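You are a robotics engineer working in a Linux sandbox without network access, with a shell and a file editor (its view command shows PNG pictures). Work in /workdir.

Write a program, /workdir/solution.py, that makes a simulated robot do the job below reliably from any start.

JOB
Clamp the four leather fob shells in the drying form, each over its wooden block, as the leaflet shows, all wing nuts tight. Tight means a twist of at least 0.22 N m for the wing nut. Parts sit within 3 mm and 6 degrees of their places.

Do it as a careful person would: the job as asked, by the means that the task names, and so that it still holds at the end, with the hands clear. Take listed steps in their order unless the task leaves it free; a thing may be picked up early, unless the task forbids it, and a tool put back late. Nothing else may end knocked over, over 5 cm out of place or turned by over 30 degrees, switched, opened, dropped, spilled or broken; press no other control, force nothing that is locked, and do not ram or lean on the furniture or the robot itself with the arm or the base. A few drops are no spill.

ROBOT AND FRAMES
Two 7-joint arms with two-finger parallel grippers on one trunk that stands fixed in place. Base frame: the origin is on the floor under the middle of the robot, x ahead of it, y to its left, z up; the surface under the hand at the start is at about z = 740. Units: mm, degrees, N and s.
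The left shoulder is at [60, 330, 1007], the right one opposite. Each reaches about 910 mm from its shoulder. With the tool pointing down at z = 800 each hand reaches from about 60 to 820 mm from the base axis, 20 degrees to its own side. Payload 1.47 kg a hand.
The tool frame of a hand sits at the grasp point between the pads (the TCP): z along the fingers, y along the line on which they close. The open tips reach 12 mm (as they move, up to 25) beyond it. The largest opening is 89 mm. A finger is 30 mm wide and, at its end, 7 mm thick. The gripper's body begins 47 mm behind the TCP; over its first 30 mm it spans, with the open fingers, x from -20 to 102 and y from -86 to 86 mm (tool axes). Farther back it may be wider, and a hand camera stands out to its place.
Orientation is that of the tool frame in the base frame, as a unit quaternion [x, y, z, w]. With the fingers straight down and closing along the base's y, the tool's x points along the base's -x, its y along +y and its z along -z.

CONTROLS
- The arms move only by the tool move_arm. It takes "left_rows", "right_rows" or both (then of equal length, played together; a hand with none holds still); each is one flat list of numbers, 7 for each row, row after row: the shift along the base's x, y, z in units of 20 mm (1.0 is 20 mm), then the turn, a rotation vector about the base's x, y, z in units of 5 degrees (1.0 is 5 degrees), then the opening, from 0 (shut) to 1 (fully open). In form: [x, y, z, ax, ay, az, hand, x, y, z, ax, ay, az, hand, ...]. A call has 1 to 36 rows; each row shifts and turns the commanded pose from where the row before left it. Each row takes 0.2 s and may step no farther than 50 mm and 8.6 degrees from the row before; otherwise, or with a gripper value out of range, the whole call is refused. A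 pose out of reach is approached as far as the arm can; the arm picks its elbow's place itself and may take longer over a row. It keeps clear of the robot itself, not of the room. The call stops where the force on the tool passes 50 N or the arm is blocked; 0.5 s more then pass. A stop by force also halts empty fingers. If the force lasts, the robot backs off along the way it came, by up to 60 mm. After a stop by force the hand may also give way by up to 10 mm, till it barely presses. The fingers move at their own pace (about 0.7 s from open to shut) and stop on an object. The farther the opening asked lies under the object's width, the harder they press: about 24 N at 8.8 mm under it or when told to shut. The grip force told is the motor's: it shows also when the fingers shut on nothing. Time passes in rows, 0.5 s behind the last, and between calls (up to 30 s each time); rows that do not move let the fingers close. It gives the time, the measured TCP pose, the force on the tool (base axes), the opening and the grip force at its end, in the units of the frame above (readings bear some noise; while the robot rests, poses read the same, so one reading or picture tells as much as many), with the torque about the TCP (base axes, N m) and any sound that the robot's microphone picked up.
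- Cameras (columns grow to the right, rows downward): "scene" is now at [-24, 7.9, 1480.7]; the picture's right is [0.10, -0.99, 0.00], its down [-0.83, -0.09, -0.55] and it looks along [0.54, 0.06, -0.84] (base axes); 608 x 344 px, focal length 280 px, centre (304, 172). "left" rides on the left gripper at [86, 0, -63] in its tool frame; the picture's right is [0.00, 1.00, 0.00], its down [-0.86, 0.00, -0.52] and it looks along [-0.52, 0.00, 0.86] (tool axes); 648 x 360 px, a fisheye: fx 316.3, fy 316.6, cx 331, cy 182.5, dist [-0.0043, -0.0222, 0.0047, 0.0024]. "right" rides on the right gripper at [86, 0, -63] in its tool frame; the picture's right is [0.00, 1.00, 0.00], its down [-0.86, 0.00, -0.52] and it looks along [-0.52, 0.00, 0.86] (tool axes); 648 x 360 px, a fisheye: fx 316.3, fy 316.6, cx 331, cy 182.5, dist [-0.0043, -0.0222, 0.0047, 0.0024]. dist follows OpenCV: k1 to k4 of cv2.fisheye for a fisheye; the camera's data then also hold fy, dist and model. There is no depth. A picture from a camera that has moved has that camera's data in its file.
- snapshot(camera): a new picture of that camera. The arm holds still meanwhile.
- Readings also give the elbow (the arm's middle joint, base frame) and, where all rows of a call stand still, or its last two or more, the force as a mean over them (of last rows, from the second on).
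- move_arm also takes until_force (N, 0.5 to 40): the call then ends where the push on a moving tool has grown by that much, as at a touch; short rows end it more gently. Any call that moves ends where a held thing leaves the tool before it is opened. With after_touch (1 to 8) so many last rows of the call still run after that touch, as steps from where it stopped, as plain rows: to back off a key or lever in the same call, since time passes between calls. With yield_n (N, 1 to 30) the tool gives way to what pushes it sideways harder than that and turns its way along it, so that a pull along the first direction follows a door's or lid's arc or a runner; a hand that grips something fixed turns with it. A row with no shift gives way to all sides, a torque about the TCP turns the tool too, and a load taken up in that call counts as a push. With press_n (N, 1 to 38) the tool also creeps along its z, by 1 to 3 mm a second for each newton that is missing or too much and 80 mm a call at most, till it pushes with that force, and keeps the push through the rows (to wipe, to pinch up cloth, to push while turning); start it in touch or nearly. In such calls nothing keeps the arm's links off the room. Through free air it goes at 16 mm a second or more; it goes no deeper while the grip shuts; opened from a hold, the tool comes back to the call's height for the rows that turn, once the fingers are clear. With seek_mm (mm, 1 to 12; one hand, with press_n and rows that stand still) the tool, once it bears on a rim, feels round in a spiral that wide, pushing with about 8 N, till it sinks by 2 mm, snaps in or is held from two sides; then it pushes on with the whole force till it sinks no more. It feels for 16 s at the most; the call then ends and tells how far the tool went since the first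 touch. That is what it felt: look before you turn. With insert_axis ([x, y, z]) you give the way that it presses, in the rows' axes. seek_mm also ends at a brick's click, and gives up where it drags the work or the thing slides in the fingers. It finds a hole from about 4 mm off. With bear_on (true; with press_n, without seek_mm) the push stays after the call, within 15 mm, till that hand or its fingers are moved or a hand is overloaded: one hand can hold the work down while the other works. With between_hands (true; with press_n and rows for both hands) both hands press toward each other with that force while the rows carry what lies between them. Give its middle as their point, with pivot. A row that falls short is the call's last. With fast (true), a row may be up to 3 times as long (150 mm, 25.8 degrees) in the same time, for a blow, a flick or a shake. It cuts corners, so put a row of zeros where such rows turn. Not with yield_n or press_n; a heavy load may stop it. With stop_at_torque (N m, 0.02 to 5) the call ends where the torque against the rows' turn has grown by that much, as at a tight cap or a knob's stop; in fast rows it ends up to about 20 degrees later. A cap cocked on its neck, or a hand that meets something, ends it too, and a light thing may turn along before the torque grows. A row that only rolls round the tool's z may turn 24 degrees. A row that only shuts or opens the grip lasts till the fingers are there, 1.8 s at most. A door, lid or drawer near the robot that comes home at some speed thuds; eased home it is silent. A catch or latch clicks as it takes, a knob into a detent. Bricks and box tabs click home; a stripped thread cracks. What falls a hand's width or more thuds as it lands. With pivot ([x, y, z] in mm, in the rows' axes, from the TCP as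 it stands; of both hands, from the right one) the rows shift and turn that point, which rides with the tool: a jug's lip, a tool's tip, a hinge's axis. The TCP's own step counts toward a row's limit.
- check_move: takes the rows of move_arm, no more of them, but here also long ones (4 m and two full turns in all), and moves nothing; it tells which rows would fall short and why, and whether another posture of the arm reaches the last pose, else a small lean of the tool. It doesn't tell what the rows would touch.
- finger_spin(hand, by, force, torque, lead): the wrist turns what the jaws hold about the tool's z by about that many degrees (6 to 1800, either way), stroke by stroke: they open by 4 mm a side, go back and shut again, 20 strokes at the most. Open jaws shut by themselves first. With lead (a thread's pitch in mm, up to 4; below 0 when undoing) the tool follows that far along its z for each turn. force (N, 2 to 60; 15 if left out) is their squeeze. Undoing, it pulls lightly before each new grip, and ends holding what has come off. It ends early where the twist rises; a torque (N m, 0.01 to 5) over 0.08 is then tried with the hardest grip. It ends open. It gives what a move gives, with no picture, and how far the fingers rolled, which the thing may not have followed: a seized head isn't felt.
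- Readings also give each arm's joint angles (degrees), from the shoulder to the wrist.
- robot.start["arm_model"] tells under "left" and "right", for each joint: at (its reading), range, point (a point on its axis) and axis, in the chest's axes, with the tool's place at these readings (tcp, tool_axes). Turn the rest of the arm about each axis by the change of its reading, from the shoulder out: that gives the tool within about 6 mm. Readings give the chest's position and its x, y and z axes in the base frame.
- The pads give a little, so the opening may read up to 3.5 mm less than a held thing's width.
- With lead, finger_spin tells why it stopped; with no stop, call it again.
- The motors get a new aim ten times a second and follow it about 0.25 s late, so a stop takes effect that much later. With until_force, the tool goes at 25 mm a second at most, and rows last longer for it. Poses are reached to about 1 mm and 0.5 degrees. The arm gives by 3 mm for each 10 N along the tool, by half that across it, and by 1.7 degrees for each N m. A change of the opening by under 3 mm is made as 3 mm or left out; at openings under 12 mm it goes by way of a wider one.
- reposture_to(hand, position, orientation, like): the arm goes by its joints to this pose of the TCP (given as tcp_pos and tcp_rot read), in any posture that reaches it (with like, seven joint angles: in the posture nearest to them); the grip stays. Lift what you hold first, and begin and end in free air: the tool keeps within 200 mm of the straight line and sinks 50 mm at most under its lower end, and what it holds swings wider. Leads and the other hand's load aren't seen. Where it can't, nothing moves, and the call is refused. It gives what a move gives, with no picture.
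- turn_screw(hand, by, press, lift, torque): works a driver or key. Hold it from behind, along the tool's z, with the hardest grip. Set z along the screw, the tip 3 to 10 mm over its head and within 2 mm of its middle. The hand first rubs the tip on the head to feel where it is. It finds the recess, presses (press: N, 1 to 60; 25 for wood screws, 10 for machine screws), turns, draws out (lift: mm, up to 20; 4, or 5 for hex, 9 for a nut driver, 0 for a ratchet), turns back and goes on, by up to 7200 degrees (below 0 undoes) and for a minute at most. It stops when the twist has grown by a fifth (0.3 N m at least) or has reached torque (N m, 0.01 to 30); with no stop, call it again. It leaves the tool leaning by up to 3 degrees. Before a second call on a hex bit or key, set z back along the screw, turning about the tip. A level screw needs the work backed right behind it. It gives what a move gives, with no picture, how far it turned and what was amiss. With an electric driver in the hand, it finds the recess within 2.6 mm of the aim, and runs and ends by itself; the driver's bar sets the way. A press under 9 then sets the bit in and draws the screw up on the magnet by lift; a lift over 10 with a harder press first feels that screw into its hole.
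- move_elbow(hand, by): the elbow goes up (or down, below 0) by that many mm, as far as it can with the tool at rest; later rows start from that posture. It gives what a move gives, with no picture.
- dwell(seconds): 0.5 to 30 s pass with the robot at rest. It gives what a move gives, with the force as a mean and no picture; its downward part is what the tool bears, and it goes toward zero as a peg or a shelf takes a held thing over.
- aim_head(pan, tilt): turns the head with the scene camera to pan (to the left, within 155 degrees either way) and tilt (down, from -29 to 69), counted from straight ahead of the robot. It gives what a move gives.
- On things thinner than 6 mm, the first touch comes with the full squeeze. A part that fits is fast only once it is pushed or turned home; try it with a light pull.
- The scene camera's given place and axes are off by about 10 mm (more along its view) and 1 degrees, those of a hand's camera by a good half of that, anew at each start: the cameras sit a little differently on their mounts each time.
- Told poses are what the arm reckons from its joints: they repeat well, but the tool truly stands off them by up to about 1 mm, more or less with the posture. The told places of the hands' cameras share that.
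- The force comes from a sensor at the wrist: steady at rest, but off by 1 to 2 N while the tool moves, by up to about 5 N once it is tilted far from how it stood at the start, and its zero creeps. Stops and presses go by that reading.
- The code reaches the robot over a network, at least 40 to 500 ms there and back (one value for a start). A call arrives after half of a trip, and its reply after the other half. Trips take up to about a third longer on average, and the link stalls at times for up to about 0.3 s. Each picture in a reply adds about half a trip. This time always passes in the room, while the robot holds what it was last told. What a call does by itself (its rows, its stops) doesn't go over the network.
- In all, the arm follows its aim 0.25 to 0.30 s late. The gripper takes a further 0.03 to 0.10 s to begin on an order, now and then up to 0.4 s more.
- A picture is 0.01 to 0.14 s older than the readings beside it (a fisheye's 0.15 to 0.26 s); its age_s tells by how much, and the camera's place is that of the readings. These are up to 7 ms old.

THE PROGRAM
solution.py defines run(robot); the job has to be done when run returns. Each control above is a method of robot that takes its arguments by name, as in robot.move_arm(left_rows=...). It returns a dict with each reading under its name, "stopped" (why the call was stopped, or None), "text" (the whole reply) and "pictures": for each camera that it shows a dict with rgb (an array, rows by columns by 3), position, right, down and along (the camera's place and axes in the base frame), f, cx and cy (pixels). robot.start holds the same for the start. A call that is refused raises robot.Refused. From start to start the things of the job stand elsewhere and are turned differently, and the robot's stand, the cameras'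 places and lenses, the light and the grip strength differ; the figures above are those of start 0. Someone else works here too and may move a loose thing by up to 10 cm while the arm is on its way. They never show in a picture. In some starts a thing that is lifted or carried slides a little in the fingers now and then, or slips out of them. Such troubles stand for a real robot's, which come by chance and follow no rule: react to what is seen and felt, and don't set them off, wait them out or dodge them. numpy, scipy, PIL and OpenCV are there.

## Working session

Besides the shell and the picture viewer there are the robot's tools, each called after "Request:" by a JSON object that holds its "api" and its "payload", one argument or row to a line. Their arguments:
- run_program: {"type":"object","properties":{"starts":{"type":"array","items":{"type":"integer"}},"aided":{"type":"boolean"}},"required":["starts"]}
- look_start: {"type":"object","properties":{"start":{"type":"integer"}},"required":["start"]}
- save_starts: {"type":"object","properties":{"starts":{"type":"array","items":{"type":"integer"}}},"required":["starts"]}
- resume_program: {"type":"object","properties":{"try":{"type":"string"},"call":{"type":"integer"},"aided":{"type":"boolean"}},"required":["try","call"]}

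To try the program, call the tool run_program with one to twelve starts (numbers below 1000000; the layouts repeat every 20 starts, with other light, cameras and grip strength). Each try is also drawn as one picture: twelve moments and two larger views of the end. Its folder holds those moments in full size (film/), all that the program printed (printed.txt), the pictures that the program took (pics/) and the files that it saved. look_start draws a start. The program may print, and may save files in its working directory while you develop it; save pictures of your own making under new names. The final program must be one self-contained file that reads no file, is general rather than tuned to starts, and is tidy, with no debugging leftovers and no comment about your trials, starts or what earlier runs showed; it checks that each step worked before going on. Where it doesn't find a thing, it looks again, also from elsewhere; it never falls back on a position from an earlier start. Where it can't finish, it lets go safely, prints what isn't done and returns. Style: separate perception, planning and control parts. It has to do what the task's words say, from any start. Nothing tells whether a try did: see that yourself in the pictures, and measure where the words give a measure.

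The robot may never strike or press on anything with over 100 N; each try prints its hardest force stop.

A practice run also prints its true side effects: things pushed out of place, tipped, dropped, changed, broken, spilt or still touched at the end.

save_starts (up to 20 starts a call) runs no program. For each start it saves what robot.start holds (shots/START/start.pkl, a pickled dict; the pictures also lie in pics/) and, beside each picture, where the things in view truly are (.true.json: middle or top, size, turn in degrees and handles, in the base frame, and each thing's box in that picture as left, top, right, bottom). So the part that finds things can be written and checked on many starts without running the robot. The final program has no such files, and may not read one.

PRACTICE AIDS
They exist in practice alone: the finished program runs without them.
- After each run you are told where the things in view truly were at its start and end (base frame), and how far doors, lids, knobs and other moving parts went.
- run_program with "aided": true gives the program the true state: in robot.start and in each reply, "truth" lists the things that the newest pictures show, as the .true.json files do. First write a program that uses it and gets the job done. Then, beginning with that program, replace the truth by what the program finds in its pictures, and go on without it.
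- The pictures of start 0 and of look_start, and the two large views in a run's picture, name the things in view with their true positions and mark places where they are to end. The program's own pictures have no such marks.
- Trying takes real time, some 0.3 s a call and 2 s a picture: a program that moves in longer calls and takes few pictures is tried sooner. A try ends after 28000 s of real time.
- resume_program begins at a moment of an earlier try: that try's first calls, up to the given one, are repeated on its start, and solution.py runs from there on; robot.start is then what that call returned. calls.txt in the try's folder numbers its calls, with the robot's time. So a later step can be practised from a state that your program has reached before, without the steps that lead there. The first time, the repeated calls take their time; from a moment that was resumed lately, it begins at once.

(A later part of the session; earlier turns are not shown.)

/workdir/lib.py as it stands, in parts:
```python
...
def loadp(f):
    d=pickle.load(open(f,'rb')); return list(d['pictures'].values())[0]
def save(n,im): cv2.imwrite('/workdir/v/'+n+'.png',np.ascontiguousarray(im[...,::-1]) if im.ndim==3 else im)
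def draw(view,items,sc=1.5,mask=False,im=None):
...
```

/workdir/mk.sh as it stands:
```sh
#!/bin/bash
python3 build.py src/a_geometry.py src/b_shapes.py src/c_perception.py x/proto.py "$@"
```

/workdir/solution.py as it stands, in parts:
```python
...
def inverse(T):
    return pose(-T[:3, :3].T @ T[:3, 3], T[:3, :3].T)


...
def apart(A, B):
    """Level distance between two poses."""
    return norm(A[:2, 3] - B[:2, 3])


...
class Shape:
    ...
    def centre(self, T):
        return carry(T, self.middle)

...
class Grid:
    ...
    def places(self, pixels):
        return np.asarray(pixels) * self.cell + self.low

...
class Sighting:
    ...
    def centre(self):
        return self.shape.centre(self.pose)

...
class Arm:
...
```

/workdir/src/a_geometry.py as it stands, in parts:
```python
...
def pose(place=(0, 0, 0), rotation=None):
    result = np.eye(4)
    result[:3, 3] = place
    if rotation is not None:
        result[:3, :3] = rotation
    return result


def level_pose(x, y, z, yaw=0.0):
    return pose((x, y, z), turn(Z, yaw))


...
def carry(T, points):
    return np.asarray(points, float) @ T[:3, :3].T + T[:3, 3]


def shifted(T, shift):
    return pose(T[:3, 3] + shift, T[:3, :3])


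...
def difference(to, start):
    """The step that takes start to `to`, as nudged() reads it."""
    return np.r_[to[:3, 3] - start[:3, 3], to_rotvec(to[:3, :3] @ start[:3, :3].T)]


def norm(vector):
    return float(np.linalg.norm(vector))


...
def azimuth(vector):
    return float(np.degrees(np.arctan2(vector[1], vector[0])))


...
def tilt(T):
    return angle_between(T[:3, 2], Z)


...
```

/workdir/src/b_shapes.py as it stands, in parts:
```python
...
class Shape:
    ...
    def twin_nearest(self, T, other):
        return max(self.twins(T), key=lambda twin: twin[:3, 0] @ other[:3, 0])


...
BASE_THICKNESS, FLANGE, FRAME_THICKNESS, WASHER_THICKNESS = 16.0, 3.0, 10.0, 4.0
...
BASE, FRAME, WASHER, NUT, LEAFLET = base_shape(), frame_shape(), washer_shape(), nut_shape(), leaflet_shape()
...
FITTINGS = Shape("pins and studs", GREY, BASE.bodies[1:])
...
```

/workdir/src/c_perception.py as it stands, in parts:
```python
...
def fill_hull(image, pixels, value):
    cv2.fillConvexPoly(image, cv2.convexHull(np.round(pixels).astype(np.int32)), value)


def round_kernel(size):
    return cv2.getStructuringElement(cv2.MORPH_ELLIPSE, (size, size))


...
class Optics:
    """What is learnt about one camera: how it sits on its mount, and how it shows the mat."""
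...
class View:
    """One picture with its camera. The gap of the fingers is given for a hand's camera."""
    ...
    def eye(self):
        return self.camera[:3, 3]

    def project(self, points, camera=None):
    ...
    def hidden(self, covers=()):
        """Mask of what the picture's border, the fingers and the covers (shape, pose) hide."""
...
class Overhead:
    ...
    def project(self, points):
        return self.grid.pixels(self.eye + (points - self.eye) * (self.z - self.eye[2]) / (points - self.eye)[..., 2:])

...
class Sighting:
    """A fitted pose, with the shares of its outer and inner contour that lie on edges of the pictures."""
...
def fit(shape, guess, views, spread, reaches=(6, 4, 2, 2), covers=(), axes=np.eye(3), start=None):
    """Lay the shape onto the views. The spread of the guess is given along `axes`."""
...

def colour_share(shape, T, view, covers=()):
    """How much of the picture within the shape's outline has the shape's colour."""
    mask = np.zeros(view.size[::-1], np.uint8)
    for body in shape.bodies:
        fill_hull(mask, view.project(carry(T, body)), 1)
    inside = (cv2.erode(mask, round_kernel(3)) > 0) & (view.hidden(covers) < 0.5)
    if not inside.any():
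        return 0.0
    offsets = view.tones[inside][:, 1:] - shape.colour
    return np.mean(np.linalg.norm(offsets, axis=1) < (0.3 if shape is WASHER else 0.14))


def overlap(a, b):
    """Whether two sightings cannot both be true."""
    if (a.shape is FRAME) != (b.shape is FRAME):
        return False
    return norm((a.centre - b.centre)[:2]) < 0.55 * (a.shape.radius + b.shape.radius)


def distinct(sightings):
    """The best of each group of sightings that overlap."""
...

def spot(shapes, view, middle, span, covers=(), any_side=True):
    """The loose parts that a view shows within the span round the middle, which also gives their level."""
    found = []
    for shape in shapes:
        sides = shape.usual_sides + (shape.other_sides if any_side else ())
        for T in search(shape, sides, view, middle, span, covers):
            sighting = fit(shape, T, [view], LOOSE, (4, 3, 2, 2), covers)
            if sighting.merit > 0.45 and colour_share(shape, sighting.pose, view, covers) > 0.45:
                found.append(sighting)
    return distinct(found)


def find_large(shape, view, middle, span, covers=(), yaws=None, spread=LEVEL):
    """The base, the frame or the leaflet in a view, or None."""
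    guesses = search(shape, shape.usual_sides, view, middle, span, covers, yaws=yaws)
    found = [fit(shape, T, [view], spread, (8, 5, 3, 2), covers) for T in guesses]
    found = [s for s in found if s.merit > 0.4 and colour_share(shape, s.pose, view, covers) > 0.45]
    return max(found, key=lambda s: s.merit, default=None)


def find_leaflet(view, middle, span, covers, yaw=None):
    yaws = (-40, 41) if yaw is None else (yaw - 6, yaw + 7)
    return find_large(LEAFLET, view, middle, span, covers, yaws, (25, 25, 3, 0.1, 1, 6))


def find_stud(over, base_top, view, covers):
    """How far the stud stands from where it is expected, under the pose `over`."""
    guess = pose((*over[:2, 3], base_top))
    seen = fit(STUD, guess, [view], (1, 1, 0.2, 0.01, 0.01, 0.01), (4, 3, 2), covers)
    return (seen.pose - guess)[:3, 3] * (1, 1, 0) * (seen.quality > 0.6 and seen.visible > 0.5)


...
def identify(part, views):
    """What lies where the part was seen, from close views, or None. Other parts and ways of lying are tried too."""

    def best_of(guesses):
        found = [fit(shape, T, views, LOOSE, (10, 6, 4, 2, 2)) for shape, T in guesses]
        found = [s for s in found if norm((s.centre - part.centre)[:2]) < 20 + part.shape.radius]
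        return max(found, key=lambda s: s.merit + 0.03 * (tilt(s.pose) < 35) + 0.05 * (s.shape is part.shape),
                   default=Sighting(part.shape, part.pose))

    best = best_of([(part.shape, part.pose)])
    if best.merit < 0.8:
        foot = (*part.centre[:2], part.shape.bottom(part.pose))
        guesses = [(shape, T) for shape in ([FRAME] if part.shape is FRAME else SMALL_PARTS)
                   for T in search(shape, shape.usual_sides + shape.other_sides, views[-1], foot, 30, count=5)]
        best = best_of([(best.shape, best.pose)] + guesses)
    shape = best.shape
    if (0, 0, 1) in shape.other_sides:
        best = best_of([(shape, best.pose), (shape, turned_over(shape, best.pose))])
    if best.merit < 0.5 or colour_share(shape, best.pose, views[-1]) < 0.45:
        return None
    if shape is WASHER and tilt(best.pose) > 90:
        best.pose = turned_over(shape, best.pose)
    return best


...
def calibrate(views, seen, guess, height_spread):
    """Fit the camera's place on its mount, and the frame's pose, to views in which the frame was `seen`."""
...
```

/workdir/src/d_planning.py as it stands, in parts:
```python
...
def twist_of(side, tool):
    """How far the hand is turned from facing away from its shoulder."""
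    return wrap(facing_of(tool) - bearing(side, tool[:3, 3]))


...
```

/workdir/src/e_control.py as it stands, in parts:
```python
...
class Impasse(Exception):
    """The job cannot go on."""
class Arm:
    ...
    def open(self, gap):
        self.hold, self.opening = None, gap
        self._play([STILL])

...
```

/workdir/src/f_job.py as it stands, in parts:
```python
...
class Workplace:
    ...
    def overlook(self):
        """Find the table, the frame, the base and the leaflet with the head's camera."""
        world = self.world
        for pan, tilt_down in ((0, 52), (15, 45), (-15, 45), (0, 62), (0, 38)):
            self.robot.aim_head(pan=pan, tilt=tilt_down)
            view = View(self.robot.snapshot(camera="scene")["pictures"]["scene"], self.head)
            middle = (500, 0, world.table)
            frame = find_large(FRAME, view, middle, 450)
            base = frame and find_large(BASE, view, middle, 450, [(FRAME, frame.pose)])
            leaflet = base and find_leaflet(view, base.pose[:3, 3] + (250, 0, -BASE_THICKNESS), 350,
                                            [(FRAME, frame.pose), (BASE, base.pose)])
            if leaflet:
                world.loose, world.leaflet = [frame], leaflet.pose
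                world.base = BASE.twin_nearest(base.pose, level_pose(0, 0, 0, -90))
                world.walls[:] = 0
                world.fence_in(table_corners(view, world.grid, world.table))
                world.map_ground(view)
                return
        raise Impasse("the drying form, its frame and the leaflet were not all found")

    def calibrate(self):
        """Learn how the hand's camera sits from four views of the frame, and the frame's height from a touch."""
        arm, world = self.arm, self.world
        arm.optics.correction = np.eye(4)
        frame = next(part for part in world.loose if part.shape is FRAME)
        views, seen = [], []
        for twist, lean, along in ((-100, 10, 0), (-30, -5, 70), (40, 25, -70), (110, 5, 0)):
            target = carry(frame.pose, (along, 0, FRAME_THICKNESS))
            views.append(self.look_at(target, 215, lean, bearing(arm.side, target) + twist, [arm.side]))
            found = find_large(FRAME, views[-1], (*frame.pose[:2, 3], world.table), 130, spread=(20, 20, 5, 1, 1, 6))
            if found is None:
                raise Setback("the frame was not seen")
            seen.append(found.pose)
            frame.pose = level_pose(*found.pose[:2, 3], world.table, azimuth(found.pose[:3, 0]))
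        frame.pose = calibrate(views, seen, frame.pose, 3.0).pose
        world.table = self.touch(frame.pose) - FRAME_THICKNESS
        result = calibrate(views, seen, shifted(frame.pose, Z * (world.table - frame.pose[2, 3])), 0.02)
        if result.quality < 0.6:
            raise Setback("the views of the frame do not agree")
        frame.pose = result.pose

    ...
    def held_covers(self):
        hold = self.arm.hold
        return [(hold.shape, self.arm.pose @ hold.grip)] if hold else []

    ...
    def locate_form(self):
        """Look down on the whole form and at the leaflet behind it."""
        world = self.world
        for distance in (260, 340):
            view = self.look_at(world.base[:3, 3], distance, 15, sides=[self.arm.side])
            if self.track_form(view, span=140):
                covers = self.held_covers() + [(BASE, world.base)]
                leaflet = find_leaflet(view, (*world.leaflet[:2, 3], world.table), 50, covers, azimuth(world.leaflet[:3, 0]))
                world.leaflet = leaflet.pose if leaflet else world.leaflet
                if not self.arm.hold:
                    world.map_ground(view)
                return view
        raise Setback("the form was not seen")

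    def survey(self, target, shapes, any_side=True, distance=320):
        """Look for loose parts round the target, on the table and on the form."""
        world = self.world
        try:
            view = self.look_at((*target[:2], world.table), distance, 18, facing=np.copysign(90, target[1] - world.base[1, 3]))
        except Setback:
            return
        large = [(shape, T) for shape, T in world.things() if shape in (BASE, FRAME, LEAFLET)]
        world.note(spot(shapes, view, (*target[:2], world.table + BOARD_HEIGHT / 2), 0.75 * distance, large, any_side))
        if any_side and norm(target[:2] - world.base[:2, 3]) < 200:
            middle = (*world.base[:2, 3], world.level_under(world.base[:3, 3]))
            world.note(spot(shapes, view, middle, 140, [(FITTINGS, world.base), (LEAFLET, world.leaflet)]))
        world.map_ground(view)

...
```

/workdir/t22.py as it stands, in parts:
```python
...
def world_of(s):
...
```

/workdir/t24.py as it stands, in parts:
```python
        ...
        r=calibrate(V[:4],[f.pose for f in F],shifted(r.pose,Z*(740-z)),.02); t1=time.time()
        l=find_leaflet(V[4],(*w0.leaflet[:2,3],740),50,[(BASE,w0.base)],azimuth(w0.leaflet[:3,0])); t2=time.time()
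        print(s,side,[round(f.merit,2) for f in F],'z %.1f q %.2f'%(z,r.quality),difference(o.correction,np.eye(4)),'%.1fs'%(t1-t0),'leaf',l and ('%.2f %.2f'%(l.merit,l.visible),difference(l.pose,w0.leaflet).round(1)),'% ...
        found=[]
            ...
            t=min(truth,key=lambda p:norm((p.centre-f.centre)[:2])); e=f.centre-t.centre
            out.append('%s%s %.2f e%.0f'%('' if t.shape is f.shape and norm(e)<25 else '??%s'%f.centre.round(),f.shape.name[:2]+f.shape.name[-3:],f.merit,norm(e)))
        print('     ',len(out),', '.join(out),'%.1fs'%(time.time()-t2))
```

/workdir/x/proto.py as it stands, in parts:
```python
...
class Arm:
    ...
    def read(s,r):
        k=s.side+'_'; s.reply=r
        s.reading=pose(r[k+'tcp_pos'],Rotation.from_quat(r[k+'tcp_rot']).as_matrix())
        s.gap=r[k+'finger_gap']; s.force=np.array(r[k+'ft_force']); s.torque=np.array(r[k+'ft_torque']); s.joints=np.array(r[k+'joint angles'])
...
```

```bash
cd /workdir && cat > t25.py <<'E'
from t22 import *
s=10; w0=world_of(s); fr=[p for p in w0.loose if p.shape is FRAME][0]; side='left'
o=Optics(); V=[View(loadp(f'runs/009_start{s+20}/{side}_{n}.pkl'),o,88.8) for n in ('cal0','cal1','cal2','cal3')]
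F=[find_large(FRAME,v,(*fr.pose[:2,3]+20,740),130,spread=(20,20,5,1,1,6)) for v in V]
for f in F: print(f.pose[:3,3],azimuth(f.pose[:3,0]),tilt(f.pose))
g=level_pose(*F[-1].pose[:2,3],740,azimuth(F[-1].pose[:3,0])); r=calibrate(V[:4],[f.pose for f in F],g,3.); print(r.quality,r.pose[:3,3],difference(o.correction,np.eye(4)))
r=calibrate(V[:4],[f.pose for f in F],shifted(r.pose,Z*(740-r.pose[2,3])),.02);print(r.quality,r.pose[:3,3],difference(o.correction,np.eye(4)))
ims=[draw(v,[(FRAME,r.pose)],1) for v in V[:3]]
for s in (1,3,5):
    w0=world_of(s); v=View(loadp(f'runs/009_start{s+20}/left_base.pkl'),Optics(),88.8); ims.append(draw(v,[(LEAFLET,w0.leaflet),(BASE,w0.base)],1))
save('m',np.vstack([np.hstack(ims[:3]),np.hstack(ims[3:])]))
E
python3 t25.py
```

```text
[381.47 -27.91 742.24] 88.294240841788 0.056687777775765086
[391.16 -26.46 741.07] 88.1847064076254 0.08409640081768092
[392.   -18.49 744.45] 88.22129079496689 0.2161904118735855
[386.4  -13.55 741.62] 88.19985303622006 0.10894479262488274
0.9514559781492488 [385.73 -21.38 741.01] [ 0.66  6.54  4.   -0.   -0.1   0.35]
0.09928815891523028 [385.11 -21.94 740.  ] [-0.84  8.72  5.46  0.36  0.29 -0.88]
```

View /workdir/v/m.png

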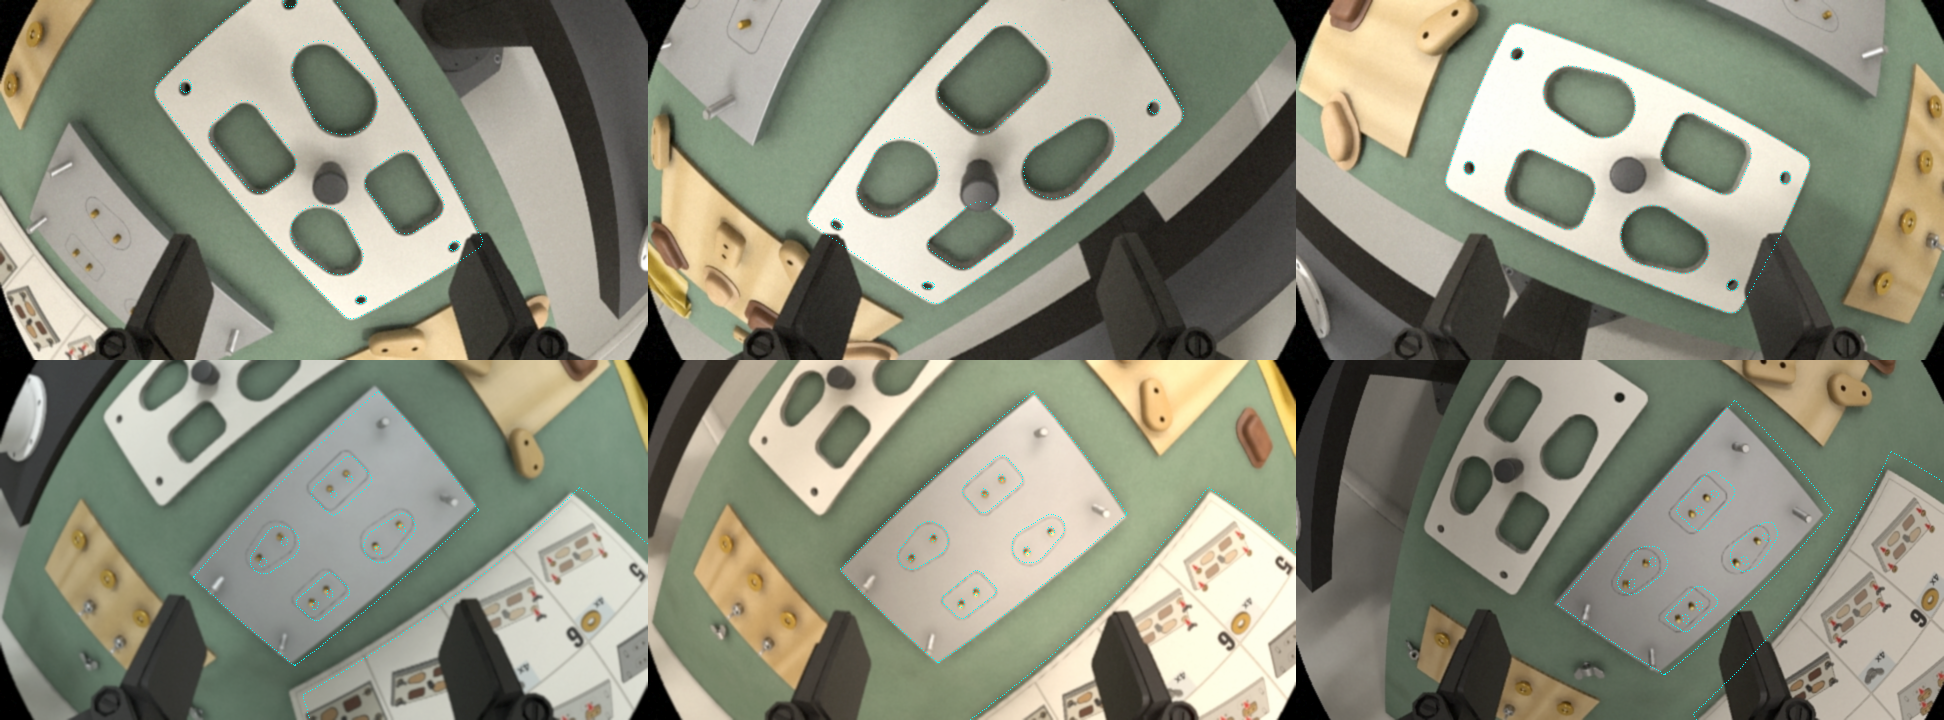

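```bash
cd /workdir && python3 - <<'E'
s=open('src/c_perception.py').read()
old=s[s.index("def find_leaflet("):s.index("def find_stud(")]
new='''def refit_leaflet(guess, view, covers):
    """The leaflet's pose from a view of its foot, or the guess if that is not seen well."""
    starts = [guess @ pose((x, y, 0)) for x in (-30, -10, 10) for y in (-15, 15)]
    found = [fit(LEAFLET, guess, [view], (20, 20, 0.01, 0.01, 0.01, 2), (14, 8, 4, 2), covers, start=T) for T in starts]
    best = max(found, key=lambda s: s.quality)
    return best.pose if best.quality > 0.7 else guess


'''
s=s.replace(old,new)
old=s[s.index("def colour_share("):s.index("def overlap(")]
new='''def looks_right(sighting, view, covers=(), on_table=False):
    """Whether the picture has the shape's colour within its outline, and a wing nut on the table stands out."""
    shape, mask = sighting.shape, np.zeros(view.size[::-1], np.uint8)
    for body in shape.bodies:
        fill_hull(mask, view.project(carry(sighting.pose, body)), 1)
    shown = view.hidden(covers) < 0.5
    inside = shown & (cv2.erode(mask, round_kernel(3)) > 0)
    around = shown & (cv2.dilate(mask, round_kernel(15)) > cv2.dilate(mask, round_kernel(7)))
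    coloured = np.linalg.norm(view.tones[..., 1:] - shape.colour, axis=2) < (0.3 if shape is WASHER else 0.14)
    blends_in = on_table and shape is NUT and np.sum(coloured & around) > 0.35 * around.sum()
    return np.sum(coloured & inside) > 0.45 * inside.sum() and not blends_in


'''
s=s.replace(old,new)
s=s.replace("def spot(shapes, view, middle, span, covers=(), any_side=True):","def spot(shapes, view, middle, span, covers, any_side=True, on_table=True):")
s=s.replace("sighting.merit > 0.45 and colour_share(shape, sighting.pose, view, covers) > 0.45:","sighting.merit > 0.45 and looks_right(sighting, view, covers, on_table):")
s=s.replace("s.merit > 0.4 and colour_share(shape, s.pose, view, covers) > 0.45]","s.merit > 0.4 and looks_right(s, view, covers)]")
s=s.replace("colour_share(shape, best.pose, views[-1]) < 0.45:","not looks_right(best, views[-1]):")
open('src/c_perception.py','w').write(s)
s=open('src/f_job.py').read()
s=s.replace('''            leaflet = base and find_leaflet(view, base.pose[:3, 3] + (250, 0, -BASE_THICKNESS), 350,
                                            [(FRAME, frame.pose), (BASE, base.pose)])
''','''            leaflet = base and find_large(LEAFLET, view, base.pose[:3, 3] + (250, 0, -BASE_THICKNESS), 350,
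                                          [(FRAME, frame.pose), (BASE, base.pose)], (-40, 41), (25, 25, 3, 0.1, 1, 6))
''')
s=s.replace("world.loose, world.leaflet = [frame], leaflet.pose","world.loose = [frame]\n                world.leaflet = level_pose(*leaflet.pose[:2, 3], world.table, azimuth(leaflet.pose[:3, 0]))")
s=s.replace('''                covers = self.held_covers() + [(BASE, world.base)]
                leaflet = find_leaflet(view, (*world.leaflet[:2, 3], world.table), 50, covers, azimuth(world.leaflet[:3, 0]))
                world.leaflet = leaflet.pose if leaflet else world.leaflet
''','''                world.leaflet = refit_leaflet(world.leaflet, view, self.held_covers() + [(BASE, world.base)])
''')
s=s.replace('''        result = calibrate(views, seen, shifted(frame.pose, Z * (world.table - frame.pose[2, 3])), 0.02)''','''        result = calibrate(views, [frame.pose] * 4, shifted(frame.pose, Z * (world.table - frame.pose[2, 3])), 0.02)''')
s=s.replace("[(FITTINGS, world.base), (LEAFLET, world.leaflet)]))","[(FITTINGS, world.base), (LEAFLET, world.leaflet)], on_table=False))")
open('src/f_job.py','w').write(s)
s=open('t24.py').read()
s=s.replace("r=calibrate(V[:4],[f.pose for f in F],shifted","r=calibrate(V[:4],[r.pose]*4,shifted")
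s=s.replace("l=find_leaflet(V[4],(*w0.leaflet[:2,3],740),50,[(BASE,w0.base)],azimuth(w0.leaflet[:3,0]));","g=level_pose(*w0.leaflet[:2,3],740,azimuth(w0.leaflet[:3,0])); l=Sighting(LEAFLET,refit_leaflet(g,V[4],[(BASE,w0.base)]));").replace("('%.2f %.2f'%(l.merit,l.visible),difference(l.pose,w0.leaflet).round(1))","difference(l.pose,g).round(1)[[0,1,5]]").replace("[round(f.merit,2) for f in F],","")
s=s.replace("out.append('%s%s","(t.shape is f.shape and norm(e)<25 and f.merit>.7) or out.append('%s%s").replace("len(out)","len(distinct(found))")
open('t24.py','w').write(s)
E
(python3 t24.py 1 2 3 4 6 8 > /tmp/a.txt &  python3 t24.py 5 7 9 10 11 12 > /tmp/b.txt; wait); cat /tmp/a.txt /tmp/b.txt
```

```text
1 left z 741.4 q 0.82 [ 2.51  3.43  3.86 -0.26  0.39 -1.27] 9.6s leaf [ 2.1 -7.3 -0.2] 0.1s
      8 ovell 0.66 e3, ovell 0.59 e5 9.7s
1 right z 739.2 q 0.95 [ 3.8  -0.83  2.67 -0.33 -0.34  0.53] 9.4s leaf [  2.3 -15.4  -1.7] 0.1s
      8 ??[ 411. -413.  752.]winut 0.84 e64, ??[ 559. -421.  749.]winut 0.77 e116 8.9s
2 left z 740.3 q 0.93 [-0.13 -5.69  2.11  0.09  0.16  0.51] 9.1s leaf [ 2.7 15.7 -0.9] 0.1s
      9 ovell 0.64 e2, ??[682. 637. 745.]waher 0.46 e254 9.0s
2 right z 739.7 q 0.97 [ 2.26  2.48 -0.08  0.23  0.13 -0.06] 9.2s leaf [ 1.9 15.3  0. ] 0.1s
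      8 ??[ 389. -345.  749.]winut 0.88 e95, ??[ 413. -263.  753.]winut 0.85 e65 8.6s
3 left z 740.3 q 0.97 [-0.33 -1.72 -0.91 -0.2  -0.09 -0.16] 9.4s leaf [7.4 1.9 0.6] 0.1s
      8 ovell 0.60 e2, ovell 0.58 e2 9.4s
3 right z 740.5 q 0.93 [ 0.94 -0.09  3.24  0.02  0.6  -0.61] 9.0s leaf [8.2 2.  1.1] 0.1s
      8 ??[ 665. -303.  748.]winut 0.76 e144 8.6s
4 left z 740.6 q 0.95 [ 3.74  3.55 -1.    0.21  0.28  0.04] 9.0s leaf [-0.7 17.2  0.3] 0.1s
      9 ovell 0.65 e1, ??[830. 690. 745.]waher 0.48 e231 9.0s
4 right z 738.8 q 0.95 [-3.29  1.07 -2.25 -0.08  0.61 -0.03] 9.6s leaf [ 0.5 15.8  0.5] 0.1s
      8 ??[ 427. -213.  749.]winut 0.80 e72 9.2s
6 left z 740.8 q 0.87 [-4.26  2.5  -3.66  0.55  0.59 -0.69] 9.0s leaf [ 23.9 -12.9  -1.2] 0.1s
      8 ovell 0.67 e3 9.9s
6 right z 740.0 q 0.93 [ 2.61  6.14  7.83 -0.25  0.78 -0.22] 9.8s leaf [ 24.5 -12.4  -0.7] 0.1s
      9 ??[224. -64. 750.]winut 0.48 e167 9.5s
8 left z 738.9 q 0.81 [-1.85  0.2  -9.15 -0.07 -0.03 -1.29] 9.3s leaf [  4.8 -18.8   2.3] 0.1s
      8  8.8s
8 right z 737.5 q 0.84 [  2.42  -3.61 -10.12  -0.07  -0.83   1.24] 9.1s leaf [  5.2 -32.8   0.1] 0.1s
      8 ??[ 512. -264.  751.]winut 0.94 e67, ??[ 631. -102.  748.]winut 0.79 e108, winut 0.67 e6 8.7s
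5 left z 741.2 q 0.93 [ 7.45 -3.92 -9.39 -0.52 -0.28  1.19] 9.2s leaf [ 27.5 -11.7   0.1] 0.1s
      9 ovell 0.70 e3, ??[903. 445. 746.]waher 0.54 e214 9.3s
5 right z 739.7 q 0.94 [-0.55  5.99  1.18  0.85  0.09 -0.21] 9.8s leaf [24.5 -8.8  1. ] 0.1s
      8 ??[ 613. -359.  751.]winut 0.89 e65, ??[ 670. -209.  747.]winut 0.85 e82 9.3s
7 left z 740.3 q 0.97 [ 2.32 -2.71 -0.19  0.55  0.29  0.77] 9.1s leaf [-20.    4.9  -0.5] 0.1s
      8  9.1s
7 right z 740.7 q 0.96 [ 1.81  1.08 -2.91  0.26  0.11  0.2 ] 8.9s leaf [-16.3   4.7   0.4] 0.1s
      8  8.3s
9 left z 739.8 q 0.97 [ 0.17  0.85 -1.03 -0.68  0.84  0.17] 9.6s leaf [-23.7  -7.4  -0.8] 0.1s
      10 ovell 0.67 e1, ??[241. 394. 751.]winut 0.51 e53, ??[763. 525. 745.]waher 0.45 e196 9.9s
9 right z 740.4 q 0.95 [-3.67 -5.05  7.23 -0.3   0.42  0.03] 8.7s leaf [-24.8  -8.2  -0.3] 0.1s
      8 ??[ 461. -259.  751.]winut 0.93 e63, ??[ 338. -113.  747.]winut 0.79 e77 8.6s
10 left z 741.0 q 0.92 [ 0.75  5.91  4.95 -0.08 -0.15  0.51] 9.0s leaf [ 7.5  6.1 -1.4] 0.1s
      9 ??[747. 474. 744.]waher 0.46 e195 8.7s
10 right z 739.3 q 0.93 [-0.5   4.63 -1.91 -0.1   0.17  0.52] 9.4s leaf [ 7.   5.4 -1.2] 0.1s
      8  9.1s
11 left z 741.1 q 0.83 [ 6.1   6.02  3.14 -0.47 -0.83  0.44] 9.3s leaf [-20.1 -12.9   0.2] 0.1s
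      10 ovell 0.66 e1, ??[685. 634. 745.]waher 0.48 e256 10.2s
11 right z 739.3 q 0.84 [ 4.05 -0.96  3.68 -0.43  0.15 -0.07] 9.5s leaf [-20.1 -13.5   1.4] 0.1s
      8 ??[ 353. -125.  747.]winut 0.87 e66, ??[ 413. -264.  752.]winut 0.85 e65 8.9s
12 left z 740.4 q 0.87 [ 0.24  0.17 -0.23 -0.06 -0.2  -0.35] 9.4s leaf [  7.4 -16.9   2.2] 0.1s
      9 ovell 0.68 e1, ??[730. 492. 745.]waher 0.48 e215 8.8s
12 right z 740.3 q 0.95 [ 4.23  1.79  1.27 -0.52 -0.27 -0.78] 9.2s leaf [  8.7 -18.3   2.4] 0.1s
      9 ??[ 327. -265.  747.]winut 0.84 e75, ??[ 467. -412.  753.]winut 0.83 e69, ??[ 217. -127.  751.]winut 0.69 e136 9.8s
```

```bash
cd /workdir && cat > x/hook.py <<'E'


# ---- development logger ----
import time as _time, traceback as _tb, pickle as _pk, builtins as _bi
np.set_printoptions(precision=1, suppress=True, linewidth=250)
_S = dict(t=0.0, n=0, truth=None, t0=_time.time(), job=None)
_L = open("log.txt", "w", buffering=1)
def log(*a): _bi.print(f"[{_S['n']} {_S['t']:.0f}]", *a, file=_L)
def print(*a):
    log("PRINT", *a); _bi.print(f"[{_S['n']}]", *a)
def _p(T): return f"{T[:3,3]} yaw {azimuth(T[:3,0]):.1f} tilt {tilt(T):.1f}"
def _s(s): return "None" if s is None else f"{s.shape.name} c{s.centre} yaw {azimuth(s.pose[:3,0]):.1f} tilt {tilt(s.pose):.1f} q{s.quality:.2f} d{s.detail:.2f} v{s.visible:.2f}"
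def _true(c):
    if not _S["truth"]: return ""
    t = min(_S["truth"], key=lambda t: norm(np.array(t["centre"]) - c)); return f" TRUE {t['name']} {t['centre']} yaw {t['yaw']} tilt {t['tilt']}"
class _Robot:
    def __init__(s, r): s._r = r; s.start = r.start; s.Refused = r.Refused
    def __getattr__(s, name):
        f = getattr(s._r, name)
        def call(**a):
            r = f(**a); _S["n"] += 1; _S["t"] = r.get("time_s", _S["t"])
            if name == "snapshot": _S["truth"] = r.get("truth"); log("   . snapshot", a["camera"]); return r
            side = "left" if "left_rows" in a or a.get("hand") == "left" else "right"; k = side + "_"
            T = pose(r[k + "tcp_pos"], Rotation.from_quat(r[k + "tcp_rot"]).as_matrix())
            o = {x: y for x, y in a.items() if not x.endswith("rows") and x not in ("insert_axis", "position", "orientation", "like")}
            log("   .", name[:9], side[0], len(a.get(k + "rows", [])) // 7, o or "", T[:3, 3], f"tw {twist_of(side,T):.1f} ln {180-tilt(T):.1f} gap {r[k+'finger_gap']} F", r[k + "ft_force"], "T", r[k + "ft_torque"], "q7", r[k + "joint angles"][6], (r["stopped"] or "")[:110], *[f"{x}={y}" for x, y in r.items() if "sound" in x or "went" in x or "micro" in x])
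            return r
        return call
def _wrap(owner, name, before=None, after=None):
    f = getattr(owner, name) if not isinstance(owner, dict) else owner[name]
    def g(*a, **k):
        if before: before(*a, **k)
        try: r = f(*a, **k)
        except Setback as e:
            if not getattr(e, "seen", 0): e.seen = 1; log("SETBACK in", name, e)
            raise
        if after: after(r, *a, **k)
        return r
    if isinstance(owner, dict): owner[name] = g
    else: setattr(owner, name, g)
_G = globals(); _last = {}
_wrap(_G, "fit", after=lambda r, *a, **k: _last.__setitem__("fit", r))
_wrap(_G, "identify", after=lambda r, p, v: log("identify", _s(p), "->", _s(r), _true((r or p).centre)))
_wrap(_G, "fit_held", after=lambda r, s, g, v: log("held", difference(r.pose, g), f"q{r.quality:.2f} d{r.detail:.2f} v{r.visible:.2f}", s.centre(v.tool @ r.pose), _true(s.centre(v.tool @ r.pose))))
_wrap(_G, "find_stud", after=lambda r, *a: log("stud", r, f"q{_last['fit'].quality:.2f} v{_last['fit'].visible:.2f}"))
_wrap(_G, "calibrate", after=lambda r, v, *a: log("calibrate", _s(r), difference(v[0].optics.correction, np.eye(4)).round(2).tolist(), _true(r.centre)))
_wrap(_G, "spot", after=lambda r, *a, **k: log("spot", "; ".join(f"{s.shape.name} {s.centre.round()} t{tilt(s.pose):.0f} m{s.merit:.2f}" for s in r)))
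_wrap(_G, "plan_pull", after=lambda r, *a: log("pull", r))
_wrap(Workplace, "track_form", before=lambda j, *a, **k: _last.__setitem__("b", j.world.base), after=lambda r, j, *a, **k: log("form", r, difference(j.world.base, _last["b"])[[0, 1, 2, 5]], _p(j.world.base), f"q{_last['fit'].quality:.2f} v{_last['fit'].visible:.2f}"))
_wrap(Workplace, "touch", after=lambda r, *a: log("touch", r))
_wrap(Job, "choose_grasp", after=lambda g, *a: log("grasp", g.side, g.tool[:3, 3], f"tw {twist_of(g.side,g.tool):.0f} ln {180-tilt(g.tool):.0f} w {g.hold.width:.1f}/{g.opening:.0f} cost {g.cost:.1f} det {g.detours}"))
_wrap(Job, "home_of", after=lambda r, j, s, p: apart(inverse(j.world.base) @ s.pose, p.pose) < 15 and log("home", r is not None, s.shape.name, difference(inverse(j.world.base) @ s.pose, p.shape.twin_nearest(p.pose, inverse(j.world.base) @ s.pose)), f"m{s.merit:.2f}", _true(s.centre)))
_wrap(Job, "lower", after=lambda r, j, p, h: log("lower", r, difference(j.arm.pose @ j.arm.hold.grip, h)))
_wrap(Job, "sight_nut", after=lambda r, j, p: log("nut", _p(j.world.fitted[p]), f"q{_last['fit'].quality:.2f}", carry(inverse(j.arm.pose), (j.world.base @ j.world.fitted[p])[:3, 3]), _true(NUT.centre(j.world.base @ j.world.fitted[p]))))
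for _n in ("install", "screw", "put_down", "recover", "review", "take", "insert", "examine", "draw_base_near", "withdraw"):
    _wrap(Job, _n, before=lambda j, *a, _n=_n: log("==", _n, *[f"{x.shape.name} {x.pose[:2,3]}" if isinstance(x, Place) else x for x in a if isinstance(x, (Place, float))], f"real {_time.time()-_S['t0']:.0f}"))
_wrap(Workplace, "survey", before=lambda j, t, *a, **k: log("== survey", t))
_look = Arm.look
def _look2(s):
    before = s.pose; v = _look(s); d = difference(v.tool, before)
    if norm(d[:3]) > .35 or norm(d[3:]) > .2: log("bias", d.round(2).tolist())
    _pk.dump(dict(gap=s.gap, correction=s.optics.correction, hold=s.hold and (s.hold.shape.name, s.hold.grip), base=_S["job"].world.base), open(f"look{_S['n']}.pk", "wb"))
    return v
Arm.look = _look2
_init = Job.__init__
def _init2(s, r): _init(s, r); _S["job"] = s
Job.__init__ = _init2
_run = run
def run(robot):
    try: _run(_Robot(robot))
    except Exception:
        log(_tb.format_exc()); _bi.print(_tb.format_exc()[-900:])
    log("END real", _time.time() - _S["t0"])
E
cat > x/stop_frame.py <<'E'
def _stop(r, j, places):
    if places[0].shape is FRAME: raise Impasse("dev stop")
_wrap(Job, "review", after=_stop)
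E
cat > mk.sh <<'E'
#!/bin/bash
# ./mk.sh            -> final program;  ./mk.sh x/hook.py ... -> with development parts
cd /workdir; cat src/[a-f]_*.py "$@" > solution.py; python3 -m py_compile solution.py && wc -l solution.py
E
./mk.sh x/hook.py x/stop_frame.py; python3 -m pyflakes solution.py 2>/dev/null | head
```

```text
1914 solution.py
```

Request:
{"api": "run_program", "payload": {
  "starts": [0,25,22],
  "aided": true
}}

```text
start 0: the program ran to its end; ended at 423 s after 202 calls; force stops 0; side effects: none; picture: runs/011_start0/film.png
truly, at the start (base frame, mm): drying form base middle [544.0, -43.0, 762.0], turned -95.0 degrees; oval form block middle [400.0, 147.0, 751.0], turned 6.0 degrees; square form block middle [275.0, 201.0, 752.0], turned 122.0 degrees; square form block middle [466.0, 210.0, 753.0], turned -88.0 degrees; oval form block middle [531.0, 177.0, 753.0], turned -36.0 degrees; oval leather shell middle [466.0, 325.0, 755.0], turned 90.0 degrees; square leather shell middle [722.0, 248.0, 749.0], turned 117.0 degrees; square leather shell middle [393.0, 325.0, 755.0], turned -90.0 degrees; oval leather shell middle [325.0, 430.0, 749.0], turned -92.0 degrees; clamp frame middle [330.0, -26.0, 759.0], turned -97.0 degrees; brass washer middle [334.0, -290.0, 756.0], turned 90.0 degrees; brass washer middle [398.0, -290.0, 756.0], turned 90.0 degrees; brass washer middle [462.0, -290.0, 756.0], turned 90.0 degrees; brass washer middle [526.0, -290.0, 756.0], turned 90.0 degrees; wing nut middle [415.0, -462.0, 748.0], turned 164.0 degrees; wing nut middle [398.0, -360.0, 757.0], turned 82.0 degrees
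truly, at the end (base frame, mm): drying form base middle [543.0, -43.0, 762.0], turned -94.0 degrees; oval leather shell middle [505.0, -85.0, 765.0], turned -93.0 degrees; square leather shell middle [573.0, -90.0, 765.0], turned 85.0 degrees; square leather shell middle [513.0, 5.0, 765.0], turned -95.0 degrees; oval leather shell middle [581.0, 0.0, 765.0], turned 85.0 degrees; clamp frame middle [543.0, -43.0, 778.0], turned -94.0 degrees; brass washer middle [334.0, -290.0, 756.0], turned 90.0 degrees; brass washer middle [398.0, -290.0, 756.0], turned 90.0 degrees; brass washer middle [462.0, -290.0, 756.0], turned 90.0 degrees; brass washer middle [526.0, -290.0, 756.0], turned 90.0 degrees; wing nut middle [415.0, -462.0, 748.0], turned 164.0 degrees; wing nut middle [398.0, -360.0, 757.0], turned 82.0 degrees; wing nut middle [462.0, -360.0, 757.0], turned 94.0 degrees; wing nut middle [578.0, -281.0, 748.0], turned 147.0 degrees; fob shell board middle [430.0, 270.0, 743.0], turned -90.0 degrees; wing nut board middle [430.0, -330.0, 748.0], turned -90.0 degrees
[201] Stopping, as dev stop.
[202] Not done: 4 of 4 washers not fitted.
[202] Not done: 4 of 4 wing nuts not fitted.
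[202] Not done: 4 of 4 wing nuts not tightened.

start 25: the program ran to its end; ended at 446 s after 219 calls; force stops 0; side effects: none; picture: runs/011_start25/film.png
truly, at the start (base frame, mm): drying form base middle [679.0, -20.0, 762.0], turned -97.0 degrees; oval form block middle [551.0, 196.0, 753.0], turned 34.0 degrees; square form block middle [452.0, 142.0, 751.0], turned 143.0 degrees; square form block middle [634.0, 181.0, 753.0], turned -149.0 degrees; oval form block middle [721.0, 226.0, 753.0], turned 34.0 degrees; oval leather shell middle [616.0, 325.0, 755.0], turned 90.0 degrees; square leather shell middle [728.0, 322.0, 755.0], turned -75.0 degrees; square leather shell middle [543.0, 325.0, 755.0], turned -90.0 degrees; oval leather shell middle [428.0, 339.0, 754.0], turned 35.0 degrees; clamp frame middle [488.0, -33.0, 759.0], turned -94.0 degrees; brass washer middle [484.0, -290.0, 756.0], turned 90.0 degrees; brass washer middle [548.0, -290.0, 756.0], turned 90.0 degrees; brass washer middle [612.0, -290.0, 756.0], turned 90.0 degrees; brass washer middle [676.0, -290.0, 756.0], turned 90.0 degrees; wing nut middle [438.0, -370.0, 747.0], turned -55.0 degrees; wing nut middle [548.0, -360.0, 757.0], turned 82.0 degrees
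truly, at the end (base frame, mm): drying form base middle [649.0, -19.0, 762.0], turned -97.0 degrees; oval leather shell middle [610.0, -59.0, 765.0], turned -96.0 degrees; square leather shell middle [679.0, -67.0, 765.0], turned -97.0 degrees; square leather shell middle [622.0, 29.0, 765.0], turned -97.0 degrees; oval leather shell middle [688.0, 22.0, 765.0], turned 84.0 degrees; clamp frame middle [650.0, -18.0, 778.0], turned -97.0 degrees; brass washer middle [484.0, -290.0, 756.0], turned 90.0 degrees; brass washer middle [548.0, -290.0, 756.0], turned 90.0 degrees; brass washer middle [612.0, -290.0, 756.0], turned 90.0 degrees; brass washer middle [676.0, -290.0, 756.0], turned 90.0 degrees; wing nut middle [438.0, -370.0, 747.0], turned -55.0 degrees; wing nut middle [548.0, -360.0, 757.0], turned 82.0 degrees; wing nut middle [612.0, -360.0, 757.0], turned 94.0 degrees; wing nut middle [669.0, -210.0, 748.0], turned 42.0 degrees; fob shell board middle [580.0, 270.0, 743.0], turned -90.0 degrees; wing nut board middle [580.0, -330.0, 748.0], turned -90.0 degrees
[122] Trying again, as the left arm fell short: None.
[218] Stopping, as dev stop.
[219] Not done: 4 of 4 washers not fitted.
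[219] Not done: 4 of 4 wing nuts not fitted.
[219] Not done: 4 of 4 wing nuts not tightened.

start 22: the program ran to its end; ended at 250 s after 109 calls; force stops 0; side effects: none; picture: runs/011_start22/film.png
truly, at the start (base frame, mm): drying form base middle [476.0, 31.0, 762.0], turned -84.0 degrees; oval form block middle [398.0, 295.0, 753.0], turned 99.0 degrees; square form block middle [233.0, 320.0, 753.0], turned -124.0 degrees; square form block middle [332.0, 242.0, 751.0], turned 169.0 degrees; oval form block middle [488.0, 246.0, 752.0], turned 114.0 degrees; oval leather shell middle [416.0, 425.0, 755.0], turned 90.0 degrees; square leather shell middle [514.0, 446.0, 755.0], turned 95.0 degrees; square leather shell middle [343.0, 425.0, 755.0], turned -90.0 degrees; oval leather shell middle [270.0, 425.0, 755.0], turned -90.0 degrees; clamp frame middle [288.0, 44.0, 759.0], turned -83.0 degrees; brass washer middle [284.0, -190.0, 756.0], turned 90.0 degrees; brass washer middle [348.0, -190.0, 756.0], turned 90.0 degrees; brass washer middle [412.0, -190.0, 756.0], turned 90.0 degrees; brass washer middle [476.0, -190.0, 756.0], turned 90.0 degrees; wing nut middle [488.0, -271.0, 754.0], turned 75.0 degrees; wing nut middle [348.0, -260.0, 757.0], turned 82.0 degrees
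truly, at the end (base frame, mm): drying form base middle [476.0, 31.0, 762.0], turned -84.0 degrees; oval form block middle [505.0, 79.0, 763.0], turned 96.0 degrees; square form block middle [233.0, 320.0, 753.0], turned -124.0 degrees; square form block middle [514.0, -11.0, 763.0], turned 96.0 degrees; oval form block middle [447.0, -17.0, 763.0], turned -84.0 degrees; oval leather shell middle [416.0, 425.0, 755.0], turned 90.0 degrees; square leather shell middle [514.0, 446.0, 755.0], turned 95.0 degrees; square leather shell middle [343.0, 425.0, 755.0], turned -90.0 degrees; oval leather shell middle [270.0, 425.0, 755.0], turned -90.0 degrees; clamp frame middle [289.0, 44.0, 759.0], turned -83.0 degrees; brass washer middle [284.0, -190.0, 756.0], turned 90.0 degrees; brass washer middle [348.0, -190.0, 756.0], turned 90.0 degrees; brass washer middle [412.0, -190.0, 756.0], turned 90.0 degrees; brass washer middle [476.0, -190.0, 756.0], turned 90.0 degrees; wing nut middle [488.0, -271.0, 754.0], turned 75.0 degrees; wing nut middle [348.0, -260.0, 757.0], turned 82.0 degrees
[102] Trying again, as the right arm fell short: None.
[106] Trying again, as the right arm fell short: None.
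[108] Stopping, as the right arm fell short: None.
[109] Not done: 1 of 4 blocks not fitted.
[109] Not done: 4 of 4 shells not fitted.
[109] Not done: 1 of 1 frame not fitted.
[109] Not done: 4 of 4 washers not fitted.
[109] Not done: 4 of 4 wing nuts not fitted.
[109] Not done: 4 of 4 wing nuts not tightened.
```

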